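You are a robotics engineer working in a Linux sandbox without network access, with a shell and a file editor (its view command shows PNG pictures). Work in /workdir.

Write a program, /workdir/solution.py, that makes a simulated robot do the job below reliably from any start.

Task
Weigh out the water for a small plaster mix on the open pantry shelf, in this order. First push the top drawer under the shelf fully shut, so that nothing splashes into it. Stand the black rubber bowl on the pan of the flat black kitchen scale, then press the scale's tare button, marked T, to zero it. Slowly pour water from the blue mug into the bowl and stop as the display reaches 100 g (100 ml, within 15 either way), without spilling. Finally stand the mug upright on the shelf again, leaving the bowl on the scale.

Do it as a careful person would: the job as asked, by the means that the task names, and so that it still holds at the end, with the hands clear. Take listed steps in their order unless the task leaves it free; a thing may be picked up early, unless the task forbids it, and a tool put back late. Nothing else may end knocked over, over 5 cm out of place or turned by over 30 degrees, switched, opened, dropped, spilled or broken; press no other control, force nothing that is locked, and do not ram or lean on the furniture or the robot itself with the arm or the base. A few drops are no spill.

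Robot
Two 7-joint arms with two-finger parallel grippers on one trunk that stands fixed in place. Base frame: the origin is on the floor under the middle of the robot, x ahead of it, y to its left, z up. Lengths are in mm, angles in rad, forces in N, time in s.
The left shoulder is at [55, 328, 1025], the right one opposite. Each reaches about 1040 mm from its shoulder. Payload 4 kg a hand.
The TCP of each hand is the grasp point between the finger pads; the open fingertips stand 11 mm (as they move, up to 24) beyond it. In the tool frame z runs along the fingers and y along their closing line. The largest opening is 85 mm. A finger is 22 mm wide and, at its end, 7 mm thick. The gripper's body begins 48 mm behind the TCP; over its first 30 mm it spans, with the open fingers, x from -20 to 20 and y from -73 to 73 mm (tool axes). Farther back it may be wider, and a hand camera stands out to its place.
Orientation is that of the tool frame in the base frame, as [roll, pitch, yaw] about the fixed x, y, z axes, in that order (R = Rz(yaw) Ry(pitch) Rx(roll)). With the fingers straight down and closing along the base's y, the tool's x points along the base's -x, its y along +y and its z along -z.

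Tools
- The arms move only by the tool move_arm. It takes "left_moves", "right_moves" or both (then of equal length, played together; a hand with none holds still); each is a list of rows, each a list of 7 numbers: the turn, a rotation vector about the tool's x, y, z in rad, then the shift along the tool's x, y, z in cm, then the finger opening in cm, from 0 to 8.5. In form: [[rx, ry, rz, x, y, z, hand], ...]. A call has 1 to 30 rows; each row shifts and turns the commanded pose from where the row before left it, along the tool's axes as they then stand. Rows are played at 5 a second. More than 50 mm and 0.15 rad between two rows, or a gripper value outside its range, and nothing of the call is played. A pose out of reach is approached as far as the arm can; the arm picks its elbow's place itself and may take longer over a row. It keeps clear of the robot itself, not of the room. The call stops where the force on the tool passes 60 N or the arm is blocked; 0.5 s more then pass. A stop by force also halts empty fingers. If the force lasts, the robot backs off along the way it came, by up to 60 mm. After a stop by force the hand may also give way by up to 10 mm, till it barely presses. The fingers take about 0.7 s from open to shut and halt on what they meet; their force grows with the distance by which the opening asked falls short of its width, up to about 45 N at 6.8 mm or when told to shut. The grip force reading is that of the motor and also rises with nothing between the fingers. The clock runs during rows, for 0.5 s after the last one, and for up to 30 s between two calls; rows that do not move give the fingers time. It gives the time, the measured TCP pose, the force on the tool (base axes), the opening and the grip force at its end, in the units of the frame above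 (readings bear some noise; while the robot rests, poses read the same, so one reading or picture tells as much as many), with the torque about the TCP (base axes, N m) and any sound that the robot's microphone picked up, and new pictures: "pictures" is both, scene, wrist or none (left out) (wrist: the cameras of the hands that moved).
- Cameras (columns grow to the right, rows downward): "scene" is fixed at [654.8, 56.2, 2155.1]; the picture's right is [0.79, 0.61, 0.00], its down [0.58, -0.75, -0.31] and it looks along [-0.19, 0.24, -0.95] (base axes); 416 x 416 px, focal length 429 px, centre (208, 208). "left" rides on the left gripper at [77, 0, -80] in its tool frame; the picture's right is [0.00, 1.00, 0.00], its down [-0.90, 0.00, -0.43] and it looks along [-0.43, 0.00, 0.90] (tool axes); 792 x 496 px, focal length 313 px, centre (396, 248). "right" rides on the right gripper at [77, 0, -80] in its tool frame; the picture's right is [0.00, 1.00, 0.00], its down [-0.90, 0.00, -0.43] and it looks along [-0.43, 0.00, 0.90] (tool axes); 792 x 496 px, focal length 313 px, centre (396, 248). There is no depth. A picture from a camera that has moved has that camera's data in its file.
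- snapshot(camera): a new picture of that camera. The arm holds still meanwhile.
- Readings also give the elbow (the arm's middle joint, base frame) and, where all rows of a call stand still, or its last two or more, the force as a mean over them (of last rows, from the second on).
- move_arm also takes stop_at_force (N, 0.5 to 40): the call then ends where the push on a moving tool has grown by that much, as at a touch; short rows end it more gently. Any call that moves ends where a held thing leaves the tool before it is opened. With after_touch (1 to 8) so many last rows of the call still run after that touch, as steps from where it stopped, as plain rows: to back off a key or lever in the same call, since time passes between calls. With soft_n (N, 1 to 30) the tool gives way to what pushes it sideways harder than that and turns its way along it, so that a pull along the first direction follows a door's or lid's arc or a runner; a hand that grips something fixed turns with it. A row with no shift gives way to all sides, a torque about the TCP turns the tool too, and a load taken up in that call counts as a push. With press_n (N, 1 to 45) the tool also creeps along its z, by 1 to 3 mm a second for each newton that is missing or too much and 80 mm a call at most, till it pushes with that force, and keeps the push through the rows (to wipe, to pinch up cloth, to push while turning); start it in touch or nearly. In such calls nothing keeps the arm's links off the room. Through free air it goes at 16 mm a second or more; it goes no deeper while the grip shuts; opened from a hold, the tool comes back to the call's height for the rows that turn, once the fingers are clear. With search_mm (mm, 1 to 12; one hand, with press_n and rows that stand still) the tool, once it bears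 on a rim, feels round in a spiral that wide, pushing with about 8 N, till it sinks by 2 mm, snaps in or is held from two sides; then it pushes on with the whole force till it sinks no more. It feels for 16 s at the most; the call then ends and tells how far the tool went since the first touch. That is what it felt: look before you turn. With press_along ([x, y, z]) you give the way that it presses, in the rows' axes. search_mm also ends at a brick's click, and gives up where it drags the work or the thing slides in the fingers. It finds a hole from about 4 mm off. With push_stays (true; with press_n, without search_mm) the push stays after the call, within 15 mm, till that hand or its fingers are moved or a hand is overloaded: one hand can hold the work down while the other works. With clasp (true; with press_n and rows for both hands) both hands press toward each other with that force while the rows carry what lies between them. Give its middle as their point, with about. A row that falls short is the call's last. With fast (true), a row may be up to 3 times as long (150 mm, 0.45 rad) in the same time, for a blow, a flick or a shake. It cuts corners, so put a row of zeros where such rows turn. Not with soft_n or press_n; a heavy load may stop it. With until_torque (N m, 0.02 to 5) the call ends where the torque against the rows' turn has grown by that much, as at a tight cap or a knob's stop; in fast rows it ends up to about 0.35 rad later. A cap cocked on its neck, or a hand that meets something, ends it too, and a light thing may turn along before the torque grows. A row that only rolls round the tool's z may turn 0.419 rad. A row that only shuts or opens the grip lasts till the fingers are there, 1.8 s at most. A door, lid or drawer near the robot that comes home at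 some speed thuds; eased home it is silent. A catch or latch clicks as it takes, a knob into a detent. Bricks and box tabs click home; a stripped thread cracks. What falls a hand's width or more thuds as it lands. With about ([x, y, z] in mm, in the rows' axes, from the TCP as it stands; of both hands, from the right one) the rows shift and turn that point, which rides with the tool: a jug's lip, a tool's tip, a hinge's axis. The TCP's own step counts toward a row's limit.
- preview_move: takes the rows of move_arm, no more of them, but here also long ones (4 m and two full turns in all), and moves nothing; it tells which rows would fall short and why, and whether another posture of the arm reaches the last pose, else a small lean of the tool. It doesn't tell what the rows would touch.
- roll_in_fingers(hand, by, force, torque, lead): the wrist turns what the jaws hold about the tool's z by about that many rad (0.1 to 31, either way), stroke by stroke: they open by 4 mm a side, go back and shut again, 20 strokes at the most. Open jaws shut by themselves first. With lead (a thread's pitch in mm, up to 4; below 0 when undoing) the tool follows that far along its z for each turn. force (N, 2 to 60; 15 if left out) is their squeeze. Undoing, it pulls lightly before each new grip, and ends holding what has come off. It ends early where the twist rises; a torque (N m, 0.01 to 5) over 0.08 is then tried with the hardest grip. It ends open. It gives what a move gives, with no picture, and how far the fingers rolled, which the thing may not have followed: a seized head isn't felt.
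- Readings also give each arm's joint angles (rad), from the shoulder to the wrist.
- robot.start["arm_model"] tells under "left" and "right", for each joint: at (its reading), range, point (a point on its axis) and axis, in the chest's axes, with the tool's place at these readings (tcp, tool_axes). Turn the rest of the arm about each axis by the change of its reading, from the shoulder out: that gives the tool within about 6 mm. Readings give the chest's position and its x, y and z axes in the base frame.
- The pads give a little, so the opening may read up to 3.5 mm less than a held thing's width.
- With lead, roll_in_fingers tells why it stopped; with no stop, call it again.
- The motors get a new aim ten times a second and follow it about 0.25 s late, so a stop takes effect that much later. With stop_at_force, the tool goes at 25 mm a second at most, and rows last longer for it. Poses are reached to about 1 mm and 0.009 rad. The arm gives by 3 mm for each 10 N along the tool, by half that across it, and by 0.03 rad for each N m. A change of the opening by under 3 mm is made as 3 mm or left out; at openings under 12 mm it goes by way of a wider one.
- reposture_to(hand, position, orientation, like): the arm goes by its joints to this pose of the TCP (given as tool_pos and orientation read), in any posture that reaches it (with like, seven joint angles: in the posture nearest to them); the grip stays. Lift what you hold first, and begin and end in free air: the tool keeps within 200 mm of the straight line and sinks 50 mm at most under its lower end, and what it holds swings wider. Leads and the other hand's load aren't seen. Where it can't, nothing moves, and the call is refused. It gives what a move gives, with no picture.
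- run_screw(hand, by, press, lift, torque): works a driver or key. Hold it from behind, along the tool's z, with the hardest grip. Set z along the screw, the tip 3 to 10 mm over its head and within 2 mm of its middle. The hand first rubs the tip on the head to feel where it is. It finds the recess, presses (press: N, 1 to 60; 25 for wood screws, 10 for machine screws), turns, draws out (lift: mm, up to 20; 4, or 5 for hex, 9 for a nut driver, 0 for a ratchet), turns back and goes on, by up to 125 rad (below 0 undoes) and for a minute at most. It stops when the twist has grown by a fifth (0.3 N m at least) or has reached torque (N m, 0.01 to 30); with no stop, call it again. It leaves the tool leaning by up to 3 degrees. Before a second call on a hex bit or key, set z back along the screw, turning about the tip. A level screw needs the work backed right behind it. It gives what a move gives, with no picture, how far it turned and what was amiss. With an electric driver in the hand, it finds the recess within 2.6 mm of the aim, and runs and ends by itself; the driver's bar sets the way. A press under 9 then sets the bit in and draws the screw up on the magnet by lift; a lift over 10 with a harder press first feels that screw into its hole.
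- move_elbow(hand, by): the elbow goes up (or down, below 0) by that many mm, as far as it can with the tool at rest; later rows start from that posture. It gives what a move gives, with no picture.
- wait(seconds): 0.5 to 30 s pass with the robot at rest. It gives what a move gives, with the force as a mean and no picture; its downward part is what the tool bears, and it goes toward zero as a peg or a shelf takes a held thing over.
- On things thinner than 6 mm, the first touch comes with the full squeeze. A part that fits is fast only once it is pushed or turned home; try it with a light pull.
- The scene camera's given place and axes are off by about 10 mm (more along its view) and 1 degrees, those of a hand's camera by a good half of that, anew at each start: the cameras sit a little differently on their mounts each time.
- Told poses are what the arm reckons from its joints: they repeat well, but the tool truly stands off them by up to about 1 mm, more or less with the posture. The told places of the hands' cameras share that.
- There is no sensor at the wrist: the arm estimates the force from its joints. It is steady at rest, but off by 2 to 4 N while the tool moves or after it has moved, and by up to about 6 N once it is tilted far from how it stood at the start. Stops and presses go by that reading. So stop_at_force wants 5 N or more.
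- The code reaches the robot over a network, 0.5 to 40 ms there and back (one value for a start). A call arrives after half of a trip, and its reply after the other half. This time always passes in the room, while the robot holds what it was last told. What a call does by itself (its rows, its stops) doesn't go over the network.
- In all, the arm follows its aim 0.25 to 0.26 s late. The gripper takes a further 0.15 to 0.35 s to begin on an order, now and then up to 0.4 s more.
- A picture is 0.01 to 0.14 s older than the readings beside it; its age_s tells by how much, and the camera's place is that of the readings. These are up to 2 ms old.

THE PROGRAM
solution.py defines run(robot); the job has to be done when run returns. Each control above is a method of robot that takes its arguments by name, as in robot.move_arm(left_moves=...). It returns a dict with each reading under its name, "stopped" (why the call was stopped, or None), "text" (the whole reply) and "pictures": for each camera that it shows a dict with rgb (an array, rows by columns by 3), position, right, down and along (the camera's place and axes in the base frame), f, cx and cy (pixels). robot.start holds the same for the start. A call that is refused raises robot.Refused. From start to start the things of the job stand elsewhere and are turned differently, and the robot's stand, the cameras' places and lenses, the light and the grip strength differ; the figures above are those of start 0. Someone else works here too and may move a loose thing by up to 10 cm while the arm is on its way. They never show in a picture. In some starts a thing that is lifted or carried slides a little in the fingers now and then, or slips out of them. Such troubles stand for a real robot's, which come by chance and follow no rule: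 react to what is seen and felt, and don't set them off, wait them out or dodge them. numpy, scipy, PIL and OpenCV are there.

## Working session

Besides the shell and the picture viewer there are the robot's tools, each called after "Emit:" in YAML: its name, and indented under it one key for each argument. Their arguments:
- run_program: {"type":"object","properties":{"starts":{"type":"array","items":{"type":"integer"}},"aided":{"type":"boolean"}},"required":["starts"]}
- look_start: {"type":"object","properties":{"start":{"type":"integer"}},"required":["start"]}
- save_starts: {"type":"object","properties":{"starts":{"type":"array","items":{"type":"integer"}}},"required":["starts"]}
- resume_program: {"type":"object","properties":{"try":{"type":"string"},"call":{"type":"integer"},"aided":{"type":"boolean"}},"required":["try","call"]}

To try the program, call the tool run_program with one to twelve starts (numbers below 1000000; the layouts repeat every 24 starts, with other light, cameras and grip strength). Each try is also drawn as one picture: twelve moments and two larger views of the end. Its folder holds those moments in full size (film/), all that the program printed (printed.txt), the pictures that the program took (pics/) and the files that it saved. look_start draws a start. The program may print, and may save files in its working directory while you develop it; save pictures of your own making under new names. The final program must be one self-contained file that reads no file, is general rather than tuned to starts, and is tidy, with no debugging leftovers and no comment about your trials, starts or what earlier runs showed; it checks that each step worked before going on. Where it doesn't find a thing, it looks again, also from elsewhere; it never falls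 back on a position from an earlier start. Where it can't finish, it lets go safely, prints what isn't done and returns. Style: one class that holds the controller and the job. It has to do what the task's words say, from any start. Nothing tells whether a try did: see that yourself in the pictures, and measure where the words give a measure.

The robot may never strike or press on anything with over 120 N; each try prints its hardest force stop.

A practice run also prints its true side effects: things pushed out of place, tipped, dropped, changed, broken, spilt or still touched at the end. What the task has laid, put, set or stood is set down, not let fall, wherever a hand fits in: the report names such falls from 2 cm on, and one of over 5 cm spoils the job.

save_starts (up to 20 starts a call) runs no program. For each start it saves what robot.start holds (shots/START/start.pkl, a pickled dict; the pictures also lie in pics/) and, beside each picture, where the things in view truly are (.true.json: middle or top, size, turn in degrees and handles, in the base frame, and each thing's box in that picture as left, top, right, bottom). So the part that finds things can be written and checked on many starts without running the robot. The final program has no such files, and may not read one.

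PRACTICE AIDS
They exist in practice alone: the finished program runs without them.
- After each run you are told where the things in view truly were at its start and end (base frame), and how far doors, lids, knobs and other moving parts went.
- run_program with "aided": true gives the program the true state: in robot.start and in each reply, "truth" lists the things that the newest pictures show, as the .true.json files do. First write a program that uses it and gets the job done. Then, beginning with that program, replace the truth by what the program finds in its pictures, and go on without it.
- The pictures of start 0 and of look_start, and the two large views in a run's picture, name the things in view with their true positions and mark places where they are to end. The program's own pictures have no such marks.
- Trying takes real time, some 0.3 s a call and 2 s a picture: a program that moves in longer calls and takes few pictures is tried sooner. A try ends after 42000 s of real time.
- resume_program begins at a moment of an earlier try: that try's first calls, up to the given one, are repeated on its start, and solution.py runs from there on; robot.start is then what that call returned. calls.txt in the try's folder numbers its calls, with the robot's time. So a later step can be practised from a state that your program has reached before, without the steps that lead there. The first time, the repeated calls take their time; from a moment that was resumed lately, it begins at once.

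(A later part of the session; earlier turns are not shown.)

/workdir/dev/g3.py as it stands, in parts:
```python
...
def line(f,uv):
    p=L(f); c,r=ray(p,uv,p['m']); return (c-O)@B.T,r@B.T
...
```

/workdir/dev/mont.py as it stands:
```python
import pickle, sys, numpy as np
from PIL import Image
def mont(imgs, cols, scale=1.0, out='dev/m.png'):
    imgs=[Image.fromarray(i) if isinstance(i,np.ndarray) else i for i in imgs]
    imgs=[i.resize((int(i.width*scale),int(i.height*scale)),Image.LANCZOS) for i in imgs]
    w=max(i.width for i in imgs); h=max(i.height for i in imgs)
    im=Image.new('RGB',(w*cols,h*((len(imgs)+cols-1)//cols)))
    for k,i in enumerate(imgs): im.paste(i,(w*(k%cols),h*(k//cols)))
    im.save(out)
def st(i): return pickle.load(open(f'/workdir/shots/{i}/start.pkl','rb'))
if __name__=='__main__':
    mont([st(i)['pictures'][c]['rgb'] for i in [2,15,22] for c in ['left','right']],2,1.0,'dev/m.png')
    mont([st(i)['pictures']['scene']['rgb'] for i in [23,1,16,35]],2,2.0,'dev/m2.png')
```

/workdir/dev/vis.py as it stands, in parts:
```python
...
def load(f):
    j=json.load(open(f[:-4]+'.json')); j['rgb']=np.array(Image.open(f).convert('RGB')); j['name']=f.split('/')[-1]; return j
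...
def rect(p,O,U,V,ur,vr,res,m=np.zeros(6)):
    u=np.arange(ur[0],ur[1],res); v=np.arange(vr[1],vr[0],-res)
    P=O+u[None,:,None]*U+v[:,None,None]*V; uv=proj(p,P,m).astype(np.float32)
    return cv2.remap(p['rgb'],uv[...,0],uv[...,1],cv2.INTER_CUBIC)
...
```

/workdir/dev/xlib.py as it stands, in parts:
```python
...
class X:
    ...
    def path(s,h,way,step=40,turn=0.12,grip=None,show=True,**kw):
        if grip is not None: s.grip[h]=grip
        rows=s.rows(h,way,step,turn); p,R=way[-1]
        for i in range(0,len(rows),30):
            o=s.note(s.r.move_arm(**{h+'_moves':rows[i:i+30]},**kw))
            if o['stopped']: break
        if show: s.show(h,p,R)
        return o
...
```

Emit:
run_program:
  starts: [2]
  aided: true

```text
start 2: the program ran to its end; ended at 83 s after 48 calls; force stops 3, the hardest at 74 N; side effects: none; picture: runs/006_start2/film.png
truly, at the start (base frame, mm): top pantry drawer middle [718.0, 15.0, 805.0], slid to 100.0 (shut 0.0, open 430.0); rubber bowl middle [601.0, -8.0, 1064.0], turned -163.0 degrees; kitchen scale pan top [728.0, 166.0, 1052.0], turned -90.0 degrees; kitchen scale tare button middle [624.0, 111.0, 1053.0], slid to -0.0 (shut 0.0, open 2.0); mug middle [635.0, 371.0, 1081.0], turned 23.0 degrees; pantry shelf top [796.0, 29.0, 1034.0], turned -90.0 degrees; kitchen scale middle [710.0, 166.0, 1043.0], turned -90.0 degrees
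truly, at the end (base frame, mm): top pantry drawer middle [727.0, 15.0, 805.0], slid to 91.6 (shut 0.0, open 430.0); rubber bowl middle [636.0, -71.0, 1064.0], turned -164.0 degrees; kitchen scale pan top [728.0, 166.0, 1052.0], turned -90.0 degrees; kitchen scale tare button middle [624.0, 111.0, 1053.0], slid to -0.0 (shut 0.0, open 2.0); mug middle [635.0, 371.0, 1081.0], turned 23.0 degrees; pantry shelf top [796.0, 29.0, 1034.0], turned -90.0 degrees; kitchen scale middle [710.0, 166.0, 1043.0], turned -90.0 degrees; hinge plate middle [708.0, -12.0, 769.0], turned 146.0 degrees; hinge plate middle [701.0, -111.0, 769.0], turned 40.0 degrees; hinge plate middle [773.0, -79.0, 769.0], turned -93.0 degrees; hinge plate middle [775.0, 132.0, 769.0], turned 114.0 degrees; hinge plate middle [755.0, -173.0, 769.0], turned 49.0 degrees
truly, parts that move: top pantry drawer slides from 0 (shut) to 430 (open) mm: 100 at the start, 91.6 to 100 on the way, 91.6 at the end; kitchen scale tare button slides from 0 (shut) to 2 (open) mm: -0 at the start, -0 to -0 on the way, -0 at the end
6, -0.45] w 39.5 0.1 q [-0.85, 1.223, -1.506, 2.379, 0.045, -0.572, 0.991] stop stopped in row 3 (right hand): the force on the tool passed its limit at 74 N (the readings are from after the stop); the commanded pose is now the measured one
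{'name': 'rubber bowl', 'centre': [636.0, -71.0, 1064.0], 'size': [120.0, 117.0, 60.0], 'yaw': -164.0, 'tilt': 0, 'foot_top_z': [1034.0, 1094.0]}
t=75.8 right at [ -81.6 -176.9  166.5] err (array([-2.7,  0.6, -0.8]), array([ 0.003, -0.004, -0.007])) F [0.9, 0.8, 0.3] [-0.08, 0.11, -0.22] w 0.0 23.8 q [0.777, 0.709, 0.206, 0.454, -0.03, 1.478, -0.216] stop None
t=77.1 right at [ -82.1 -174.5   61.8] err (array([-0.3,  1.1, -0.5]), array([-0.001, -0.001,  0.   ])) F [-0.1, -0.1, -0.2] [-0.01, 0.06, -0.11] w 0.0 24.1 q [0.819, 0.635, 0.204, 0.939, 0.003, 1.066, -0.248] stop None
t=80.0 right at [ -80.7 -174.6   43.7] err (array([-0.4, -0.3,  4.4]), array([ 0.002,  0.005, -0.001])) F [-1.5, 0.7, 4.9] [0.05, 0.02, -0.18] w 0.0 20.1 q [0.819, 0.63, 0.202, 1.007, 0.005, 0.997, -0.251] stop None
time: 80.0
left_tool_pos: [445.2, 329.7, 1233.6]
left_orientation: [3.138, -0.871, 0.002]
left_ft_force: [-0.1, 0.0, 0.2]
left_ft_torque: [-0.02, 0.03, 0.0]
left_grip_width: 39.5
left_grip_force: 0.1
left_joint angles: [-1.339, 0.754, -2.548, 1.892, 1.213, 1.51, -1.103]
left_elbow: [109.0, 610.8, 1334.1]
right_tool_pos: [621.4, 109.7, 1077.7]
right_orientation: [-3.14, -0.529, 0.437]
right_ft_force: [-1.5, 0.7, 4.9]
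right_ft_torque: [0.05, 0.02, -0.18]
right_grip_width: 0.0
right_grip_force: 20.1
right_joint angles: [0.819, 0.63, 0.202, 1.007, 0.005, 0.997, -0.251]
right_elbow: [234.1, -152.0, 1364.0]
right joints allow a turn about the tool's z of: [3.142, -3.665]
chest position: [0.0, 0.2, 1024.8]
chest axes: [[1.0, 0.0, 0.0001], [0.0, 1.0, 0.0], [-0.0001, 0.0, 1.0]]
heard: click
stops so far: 3, the hardest at 74 N {'name': 'kitchen scale tare button', 'centre': [624.0, 111.0, 1053.0], 'handles': [[624.0, 111.0, 1055.0]], 'moves': 'slides', 'axis': [0.0, 0.0, -1.0], 'now': -0.0, 'shut_open': [0.0, 2.0]}
t=80.7 right at [ -79.9 -173.3   58.1] err (array([ 0.9, -1.1, -4.2]), array([-0.001,  0.   ,  0.   ])) F [0.3, 1.1, -0.1] [-0.26, 0.13, -0.24] w 0.0 23.9 q [0.813, 0.634, 0.201, 0.953, 0.005, 1.054, -0.248] stop None
t=82.6 right at [  19.9 -260.4   80.2] err (array([-0.4,  0.1,  0.2]), array([-0.001,  0.   ,  0.006])) F [-1.0, -0.2, -1.3] [0.13, 0.04, -0.37] w 85.1 0.1 q [0.243, 0.152, -0.358, 1.927, -0.403, 0.129, 0.496] stop None
```

```bash
cd /workdir; d=$(ls -d runs/* | tail -1); grep -v -E '^(left|right|chest)[_ ]' $d/printed.txt | cut -c1-330; ls $d/pics/*.png | xargs -n1 basename | tr '\n' ' '
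```

```text
jump to [-1.086  0.407 -2.3    1.933  1.53   1.272 -1.546]
t=11.9 left at [-149.2 -300.2  250.3] err (array([-0.2, -0.8,  0.3]), array([0.005, 0.002, 0.004])) F [-0.5, 0.5, -1.6] [-0.05, -0.33, -0.27] w 85.1 0.1 q [-1.042, 0.417, -2.285, 1.932, 1.545, 1.306, -1.55] stop None
jump to [-1.763  0.532 -2.546  1.865  0.661  0.729 -0.424]
t=22.1 right at [ 200.5 -349.7  250. ] err (array([ 0.3, -0.5,  0. ]), array([-0.001,  0.002,  0.004])) F [1.2, 0.3, 0.3] [-0.05, 0.31, -0.31] w 85.1 0.0 q [-1.74, 0.539, -2.541, 1.866, 0.688, 0.737, -0.452] stop None
t=25.2 right at [ 150.1 -420.4  169.7] err (array([-0.4, -0.1, -0.3]), array([ 0.005, -0.005,  0.002])) F [-1.1, 1.2, -2.1] [0.65, 0.14, -0.38] w 85.1 0.0 q [-0.752, 2.053, -2.297, 2.238, 0.988, 0.469, 0.414] stop None
t=26.7 left at [-149.3 -300.1  250.4] err None F [1.3, 0.2, -2.3] [0.0, -0.23, -0.12] w 0.0 24.4 q [-1.04, 0.421, -2.283, 1.927, 1.539, 1.307, -1.545] stop None
t=30.1 left at [-150.1 -300.1  249.6] err (array([-0.1,  0.1, -0.4]), array([0.005, 0.005, 0.006])) F [0.7, -0.1, -1.6] [0.05, -0.14, -0.06] w 0.0 24.0 q [-1.005, 0.447, -2.281, 1.941, 1.567, 1.337, 0.021] stop None
t=31.8 left at [-150.1 -300.1  249.6] err None F [0.6, 0.0, -1.6] [0.05, -0.15, -0.06] w 84.8 0.1 q [-1.005, 0.447, -2.281, 1.943, 1.567, 1.335, 0.021] stop None
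t=33.3 left at [-150.1 -300.1  249.6] err None F [0.7, -0.1, -1.6] [0.05, -0.15, -0.06] w 39.5 0.2 q [-1.005, 0.447, -2.281, 1.943, 1.567, 1.335, 0.021] stop None
t=36.7 left at [-300.8 -351.   200.1] err (array([-1. ,  0.8,  0.1]), array([-0.003,  0.   , -0.004])) F [-0.4, 0.3, -1.0] [0.01, -0.21, -0.06] w 39.5 0.0 q [-1.339, 0.756, -2.55, 1.892, 1.213, 1.511, -1.105] stop None
t=38.8 right at [ 168.1 -412.3  145.4] err (array([-12.3,  31.9,  45.4]), array([0.811, 0.44 , 0.034])) F [-1.0, 1.3, -1.8] [0.48, 0.06, -0.45] w 0.0 23.3 q [-1.344, 0.951, -1.566, 2.529, 1.257, -0.663, -0.18] stop None
t=39.6 right at [ 168.2 -411.2  143.6] err (array([-21.2, -18.2, 221.6]), array([0.798, 0.349, 0.071])) F [-1.9, 1.8, -2.3] [0.47, 0.04, -0.66] w 0.0 24.0 q [-1.349, 0.869, -1.497, 2.534, 1.293, -0.756, -0.225] stop None
t=41.4 right at [ 166.9 -404.4  136.7] err (array([-104.4,  -16.9,  214.7]), array([0.779, 0.329, 0.06 ])) F [-1.5, 2.5, -1.4] [0.37, 0.12, -0.54] w 0.0 24.1 q [-1.333, 0.852, -1.482, 2.531, 1.267, -0.75, -0.202] stop None
time: 41.4
t=42.4 right at [ 166.8 -394.1  136.6] err (array([ 0.3,  0.1, -0.1]), array([ 0.,  0., -0.])) F [-1.0, 2.6, -1.6] [0.47, 0.05, -0.58] w 0.0 23.9 q [-1.311, 0.862, -1.471, 2.503, 1.276, -0.738, -0.211] stop None
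100.0 []
t=43.3 right at [ 166.1 -384.2  137.1] err (array([-0.1,  0.7,  0.5]), array([0., 0., 0.])) F [-1.9, 1.8, -1.4] [0.35, 0.06, -0.67] w 0.0 23.4 q [-1.286, 0.871, -1.461, 2.477, 1.279, -0.73, -0.218] stop None
100.0 []
t=44.2 right at [ 167.1 -374.5  136.7] err (array([-0.3, -1. , -0.4]), array([-0.002, -0.   ,  0.   ])) F [-2.0, 1.7, -0.4] [0.17, 0.15, -0.54] w 0.0 23.4 q [-1.269, 0.883, -1.454, 2.449, 1.293, -0.716, -0.232] stop None
100.0 []
t=45.1 right at [ 167.  -364.   136.6] err (array([ 0.5,  0.1, -0.1]), array([0.003, 0.001, 0.   ])) F [-1.9, 1.5, -1.0] [0.37, 0.2, -0.61] w 0.0 23.8 q [-1.246, 0.894, -1.443, 2.421, 1.306, -0.703, -0.243] stop None
100.0 []
t=46.0 right at [ 167.1 -353.9  136.8] err (array([ 0.1, -0.1,  0.2]), array([-0.   ,  0.   ,  0.001])) F [-1.8, 1.7, -1.7] [0.39, 0.12, -0.62] w 0.0 23.5 q [-1.227, 0.906, -1.436, 2.393, 1.318, -0.691, -0.257] stop None
100.0 []
t=47.0 right at [ 167.3 -344.   136.7] err (array([-0.1, -0.2, -0.1]), array([-0.003, -0.   , -0.001])) F [-2.2, 1.3, -1.2] [0.41, 0.05, -0.6] w 0.0 24.0 q [-1.208, 0.915, -1.429, 2.365, 1.33, -0.679, -0.269] stop None
100.0 []
t=47.9 right at [ 167.3 -334.3  136.4] err (array([-0.3,  0. , -0.3]), array([ 0.002, -0.   ,  0.   ])) F [-1.2, 2.2, -1.3] [0.37, 0.04, -0.54] w 0.0 23.9 q [-1.189, 0.927, -1.421, 2.337, 1.346, -0.668, -0.283] stop None
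100.0 []
t=48.8 right at [ 167.4 -324.1  136.4] err (array([ 0.2, -0.1,  0. ]), array([-0.002, -0.   , -0.   ])) F [-2.5, 2.0, -1.2] [0.33, 0.1, -0.72] w 0.0 23.7 q [-1.169, 0.937, -1.414, 2.307, 1.361, -0.656, -0.3] stop None
100.0 []
t=49.7 right at [ 167.1 -313.8  136.2] err (array([ 0.3,  0.3, -0.2]), array([0., 0., 0.])) F [-2.4, 1.3, -1.7] [0.42, 0.04, -0.51] w 0.0 24.2 q [-1.15, 0.949, -1.407, 2.278, 1.379, -0.646, -0.318] stop None
100.0 []
t=50.6 right at [ 166.8 -304.3  136.5] err (array([-0.5,  0.3,  0.3]), array([ 0.002,  0.   , -0.   ])) F [-3.3, 2.1, -1.3] [0.29, 0.09, -0.82] w 0.0 23.8 q [-1.133, 0.958, -1.401, 2.25, 1.396, -0.637, -0.335] stop None
100.0 []
t=51.5 right at [ 167.6 -293.9  136.3] err (array([ 0.4, -0.8, -0.2]), array([-0.   , -0.001, -0.   ])) F [-2.6, 2.2, -1.3] [0.38, 0.05, -0.77] w 0.0 24.0 q [-1.117, 0.969, -1.395, 2.22, 1.417, -0.627, -0.358] stop None
100.0 []
t=52.5 right at [ 167.4 -283.7  135.9] err (array([ 0.2,  0.2, -0.4]), array([0., 0., 0.])) F [-1.2, 2.3, -2.0] [0.43, 0.08, -0.58] w 0.0 24.1 q [-1.098, 0.979, -1.388, 2.19, 1.44, -0.618, -0.379] stop None
100.0 []
t=53.4 right at [ 167.5 -273.8  136.1] err (array([-0.1, -0.1,  0.2]), array([0.   , 0.001, 0.   ])) F [0.6, 1.8, -2.4] [0.44, -0.06, -0.35] w 0.0 23.8 q [-1.08, 0.988, -1.381, 2.161, 1.463, -0.611, -0.403] stop None
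100.0 []
t=54.3 right at [ 167.8 -263.6  135.6] err (array([ 0.2, -0.3, -0.5]), array([-0., -0.,  0.])) F [-0.3, 0.8, -2.5] [0.52, 0.05, -0.28] w 0.0 23.7 q [-1.063, 0.998, -1.372, 2.129, 1.487, -0.604, -0.426] stop None
100.0 []
time: 54.3
100.0
t=56.2 right at [ 149.9 -390.8  -78.2] err (array([-0.8,  0.1, -0.2]), array([-0.003,  0.006,  0.   ])) F [-0.2, 1.0, -0.2] [0.22, 0.12, -0.31] w 0.0 23.9 q [-0.944, 1.517, -0.794, 2.51, 1.363, -0.846, 0.621] stop None
100.0
t=57.5 right at [ 150.  -389.8  -73.6] err (array([   0.2,    0. , -223.6]), array([ 0.776,  0.73 , -0.107])) F [-0.8, 1.2, -2.0] [0.43, 0.03, -0.45] w 40.0 0.0 q [-0.969, 1.522, -0.852, 2.529, 1.29, -0.792, 0.658] stop None
[ 101. -165.    0.]
t=58.8 right at [ 150.3 -387.1  -71.8] err (array([-209.2,   18. , -174.1]), array([ 0.677,  0.987, -0.175])) F [-1.7, 1.5, -2.1] [0.42, 0.03, -0.61] w 40.0 0.0 q [-1.077, 1.682, -1.051, 2.534, 1.063, -0.541, 0.867] stop None
t=60.1 right at [ 150.7 -376.6  -67.9] err (array([-235.1,    0.6, -112.9]), array([ 0.658,  0.951, -0.172])) F [-1.6, -0.2, -3.0] [0.5, -0.08, -0.51] w 40.0 0.0 q [-1.126, 1.826, -1.272, 2.532, 0.469, -0.365, 1.384] stop None
t=61.5 right at [ 150.7 -376.6  -68. ] err None F [-1.8, -0.2, -3.1] [0.51, -0.09, -0.54] w 0.0 24.3 q [-1.126, 1.826, -1.271, 2.532, 0.471, -0.365, 1.382] stop None
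t=65.9 right at [ 145.3 -278.8   13.7] err (array([-137.3,    6. ,  -76.3]), array([-0.05 , -0.023,  0.044])) F [0.8, 1.1, 0.1] [0.18, 0.17, -0.42] w 0.0 0.1 q [-0.984, 1.541, -1.534, 2.318, 0.276, -0.319, 1.124] stop stopped in row 20 (right hand): the force on the tool passed its limit at 72 N (the readings are from after the 
{'name': 'rubber bowl', 'centre': [631.0, -72.0, 1064.0], 'size': [120.0, 117.0, 60.0], 'yaw': -164.0, 'tilt': 0, 'foot_top_z': [1034.0, 1094.0]}
t=67.4 right at [ 146.2 -282.2   11.1] err None F [-4.8, -1.7, -1.4] [0.29, 0.15, -0.76] w 0.0 0.4 q [-0.998, 1.559, -1.541, 2.293, 0.288, -0.243, 1.122] stop None
t=68.6 right at [ 127.  -275.9   16. ] err (array([-231.4, -213.7,  -72. ]), array([-0.066, -0.006,  0.008])) F [-4.4, -0.2, -1.7] [0.32, -0.05, -0.58] w 3.1 0.0 q [-0.913, 1.477, -1.515, 2.34, 0.243, -0.443, 1.101] stop stopped in row 4 (right hand): the force on the tool passed its limit at 70 N (the readings are from after th
{'name': 'rubber bowl', 'centre': [631.0, -72.0, 1064.0], 'size': [120.0, 117.0, 60.0], 'yaw': -164.0, 'tilt': 0, 'foot_top_z': [1034.0, 1094.0]}
t=69.4 right at [ 127.6 -276.5   16.5] err (array([-232. , -214.3,  -36.5]), array([ 0.006, -0.002,  0.   ])) F [-2.7, 0.0, -1.6] [0.25, -0.03, -0.51] w 0.0 24.4 q [-0.918, 1.478, -1.518, 2.335, 0.244, -0.426, 1.096] stop stopped in row 2 (right hand): the force on the tool changed by as much as was asked; the commanded pose now
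{'name': 'rubber bowl', 'centre': [631.0, -72.0, 1064.0], 'size': [120.0, 117.0, 60.0], 'yaw': -164.0, 'tilt': 0, 'foot_top_z': [1034.0, 1094.0]} time: 69.4
stops so far: 2, the hardest at 72 N
stopped in row 2 (right hand): the force on the tool changed by as much as was asked; the commanded pose now lies on the row's line, as far along as the tool got
t=70.8 right at [ 120.6 -286.6   17.7] err None F [-14.7, 8.2, 4.6] [0.08, 0.24, -0.74] w 37.2 0.1 q [-0.908, 1.47, -1.518, 2.353, 0.241, -0.436, 1.094] stop None
t=71.8 right at [ 113.2 -277.3   19.9] err (array([-191.2, -180.5, -108.6]), array([ 0.521,  0.773, -0.061])) F [-1.3, 1.1, 0.8] [0.12, 0.06, -0.45] w 39.5 0.1 q [-0.85, 1.223, -1.506, 2.379, 0.045, -0.572, 0.991] stop stopped in row 3 (right hand): the force on the tool passed its limit at 74 N (the readings are from after the 
{'name': 'rubber bowl', 'centre': [636.0, -71.0, 1064.0], 'size': [120.0, 117.0, 60.0], 'yaw': -164.0, 'tilt': 0, 'foot_top_z': [1034.0, 1094.0]}
t=75.8 right at [ -81.6 -176.9  166.5] err (array([-2.7,  0.6, -0.8]), array([ 0.003, -0.004, -0.007])) F [0.9, 0.8, 0.3] [-0.08, 0.11, -0.22] w 0.0 23.8 q [0.777, 0.709, 0.206, 0.454, -0.03, 1.478, -0.216] stop None
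t=77.1 right at [ -82.1 -174.5   61.8] err (array([-0.3,  1.1, -0.5]), array([-0.001, -0.001,  0.   ])) F [-0.1, -0.1, -0.2] [-0.01, 0.06, -0.11] w 0.0 24.1 q [0.819, 0.635, 0.204, 0.939, 0.003, 1.066, -0.248] stop None
t=80.0 right at [ -80.7 -174.6   43.7] err (array([-0.4, -0.3,  4.4]), array([ 0.002,  0.005, -0.001])) F [-1.5, 0.7, 4.9] [0.05, 0.02, -0.18] w 0.0 20.1 q [0.819, 0.63, 0.202, 1.007, 0.005, 0.997, -0.251] stop None
time: 80.0
heard: click
stops so far: 3, the hardest at 74 N {'name': 'kitchen scale tare button', 'centre': [624.0, 111.0, 1053.0], 'handles': [[624.0, 111.0, 1055.0]], 'moves': 'slides', 'axis': [0.0, 0.0, -1.0], 'now': -0.0, 'shut_open': [0.0, 2.0]}
t=80.7 right at [ -79.9 -173.3   58.1] err (array([ 0.9, -1.1, -4.2]), array([-0.001,  0.   ,  0.   ])) F [0.3, 1.1, -0.1] [-0.26, 0.13, -0.24] w 0.0 23.9 q [0.813, 0.634, 0.201, 0.953, 0.005, 1.054, -0.248] stop None
t=82.6 right at [  19.9 -260.4   80.2] err (array([-0.4,  0.1,  0.2]), array([-0.001,  0.   ,  0.006])) F [-1.0, -0.2, -1.3] [0.13, 0.04, -0.37] w 85.1 0.1 q [0.243, 0.152, -0.358, 1.927, -0.403, 0.129, 0.496] stop None
000_left.png 000_right.png 000_scene.png 005_right.png 005_scene.png 007_right.png 009_right.png 012_right.png 014_right.png 018_right.png 018_scene.png 019_right.png 019_scene.png 020_right.png 020_scene.png 021_right.png 025_right.png 030_right.png 035_right.png 037_scene.png 038_right.png 039_right.png 040_right.png 041_right.png 041_scene.png 042_right.png 042_scene.png 043_right.png 044_right.png 044_scene.png 046_right.png 046_scene.png 047_right.png 047_scene.png 048_right.png 049_right.png 049_scene.png 050_right.png 050_scene.png 051_right.png 051_scene.png 052_right.png 052_scene.png 053_right.png 054_right.png 054_scene.png 
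```

```bash
cd /workdir; cat > dev/g4.py <<'E'
import sys; sys.path.insert(0,'dev')
from vis import *
from mont import mont
import pickle
M=pickle.load(open('dev/m5.pkl','rb'))
d='runs/006_start2/pics/'
U=np.array([0,-1.,0]);V=np.array([1.,0,0]);W=np.array([0,0,1.]); O=np.array([796,29,1034.])
z=V*np.cos(np.radians(20))-W*np.sin(np.radians(20)); x=V*np.sin(np.radians(20))+W*np.cos(np.radians(20))
P=O-150*U-300*V+250*W
ims=[]
for f in ['005','007','009','012']:
    p=load(d+f+'_right.png'); im=rect(p,P,z,x,(-360,40),(-130,130),.5,M['right']); im=(255*(im/255.)**.6).astype(np.uint8)
    for a in range(-350,41,50): cv2.line(im,(int((a+360)*2),0),(int((a+360)*2),520),(255,0,0) if a else (0,255,0))
    for a in range(-100,101,50): cv2.line(im,(0,int((130-a)*2)),(800,int((130-a)*2)),(255,0,0) if a else (0,255,0))
    ims.append(im)
ims+= [load(d+f+'_right.png')['rgb'] for f in ['005','012']]
mont(ims,2)
E
python3 dev/g4.py
```

```text
(no output)
```

View /workdir/dev/m.png

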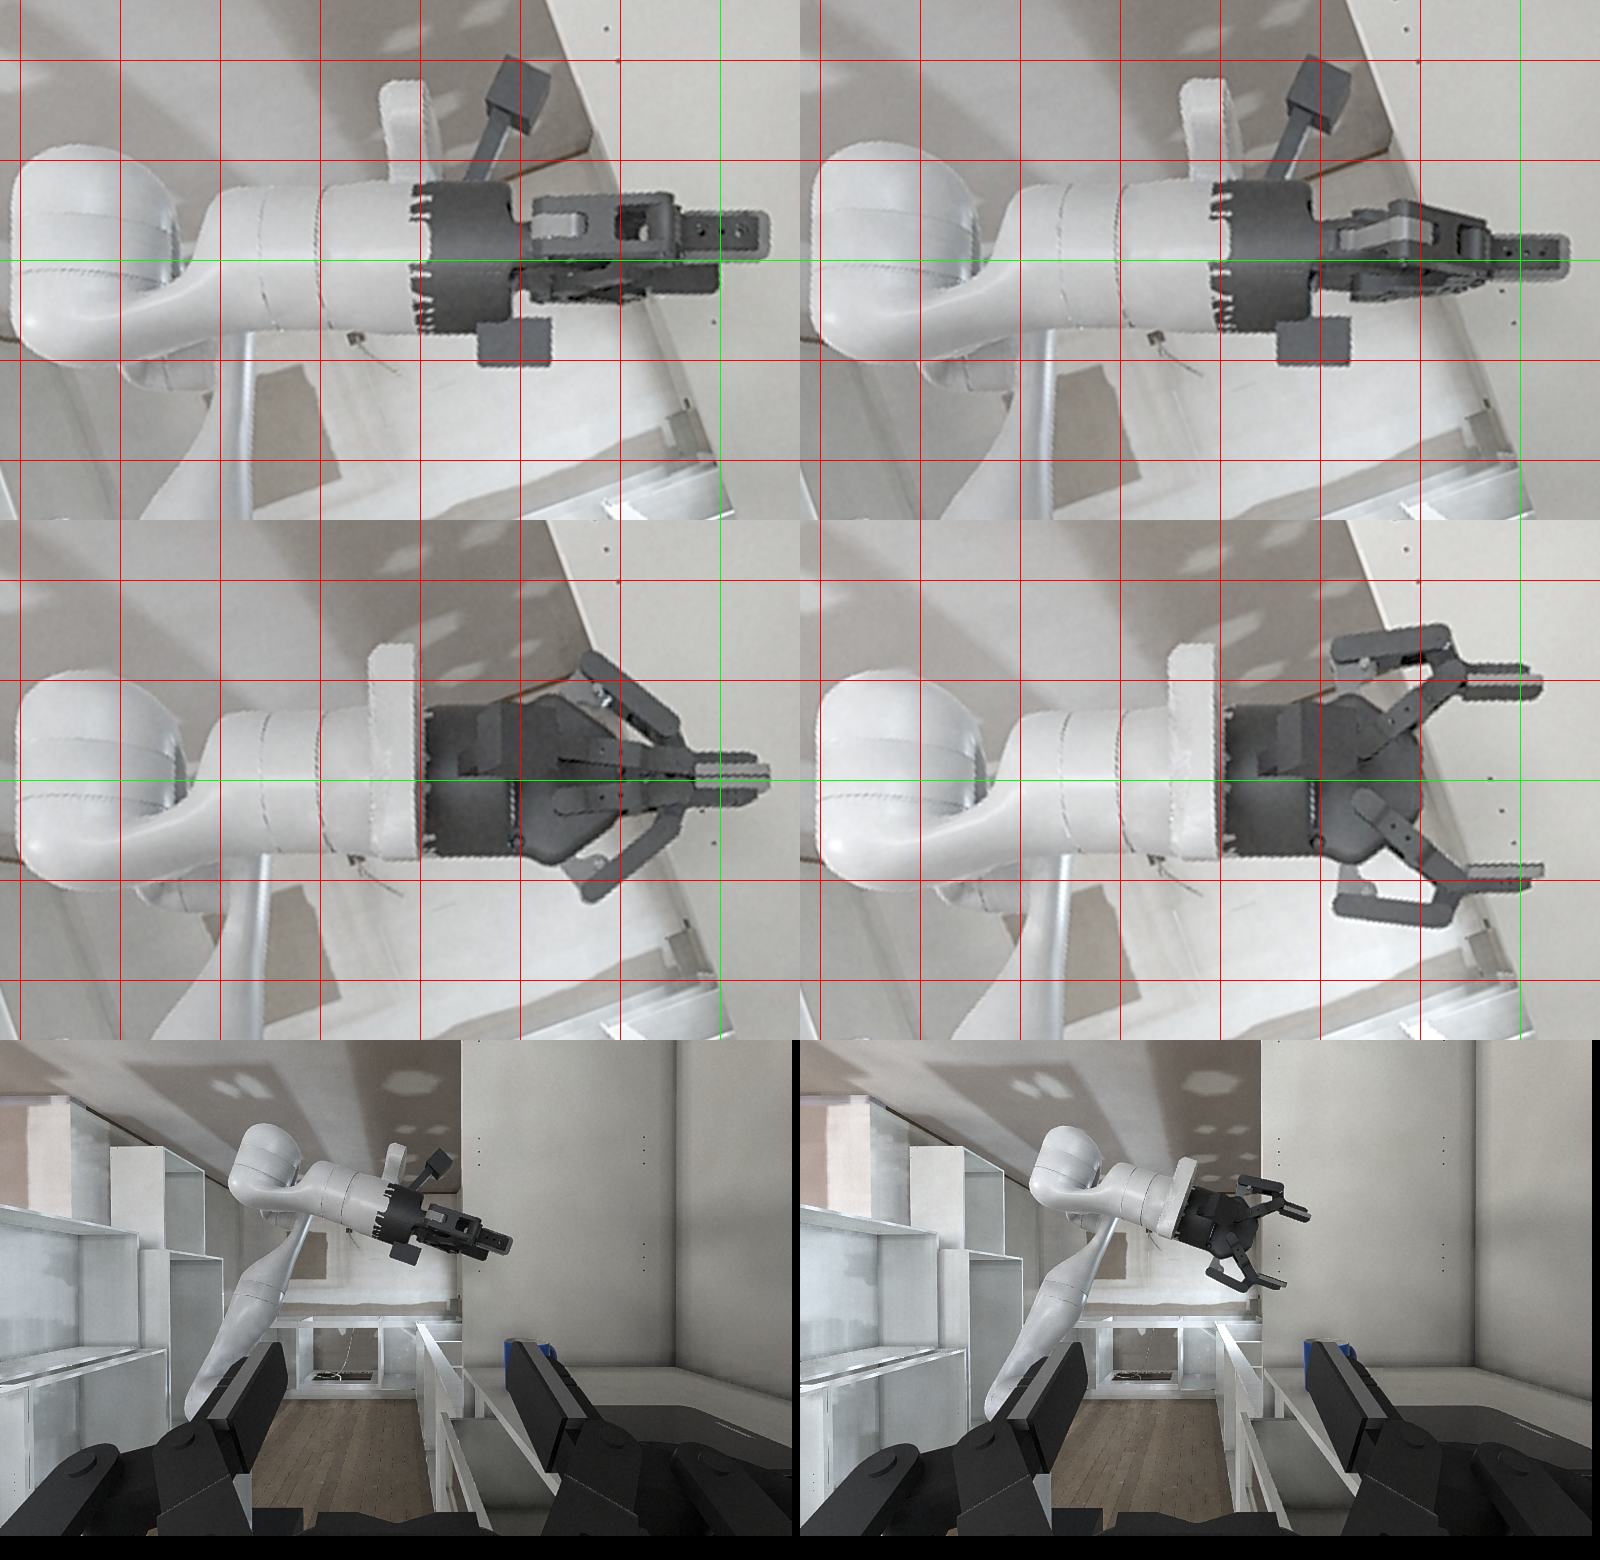

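```bash
cd /workdir; cat > dev/g5.py <<'E'
import sys; sys.path.insert(0,'dev')
from vis import *
from mont import mont
ims=[]
for i in [8,6,20,12,1,25]:
    p=load(f'shots/{i}/pics/000_scene.png'); im=rect(p,np.array([0,0,896.]),np.array([0,-1.,0]),np.array([1.,0,0]),(-600,600),(-500,400),2.5); im=(255*(im/255.)**.6).astype(np.uint8)
    for a in range(-400,401,100): cv2.line(im,(int((a+600)/2.5),0),(int((a+600)/2.5),520),(255,0,0) if a else (0,255,0))
    for a in range(-400,301,100): cv2.line(im,(0,int((400-a)/2.5)),(800,int((400-a)/2.5)),(255,0,0) if a else (0,255,0))
    ims.append(im)
for f in ['005','018','019','020','037','041']: ims.append(load(f'runs/006_start2/pics/{f}_scene.png')['rgb'])
mont(ims,3)
E
python3 dev/g5.py
```

```text
(no output)
```

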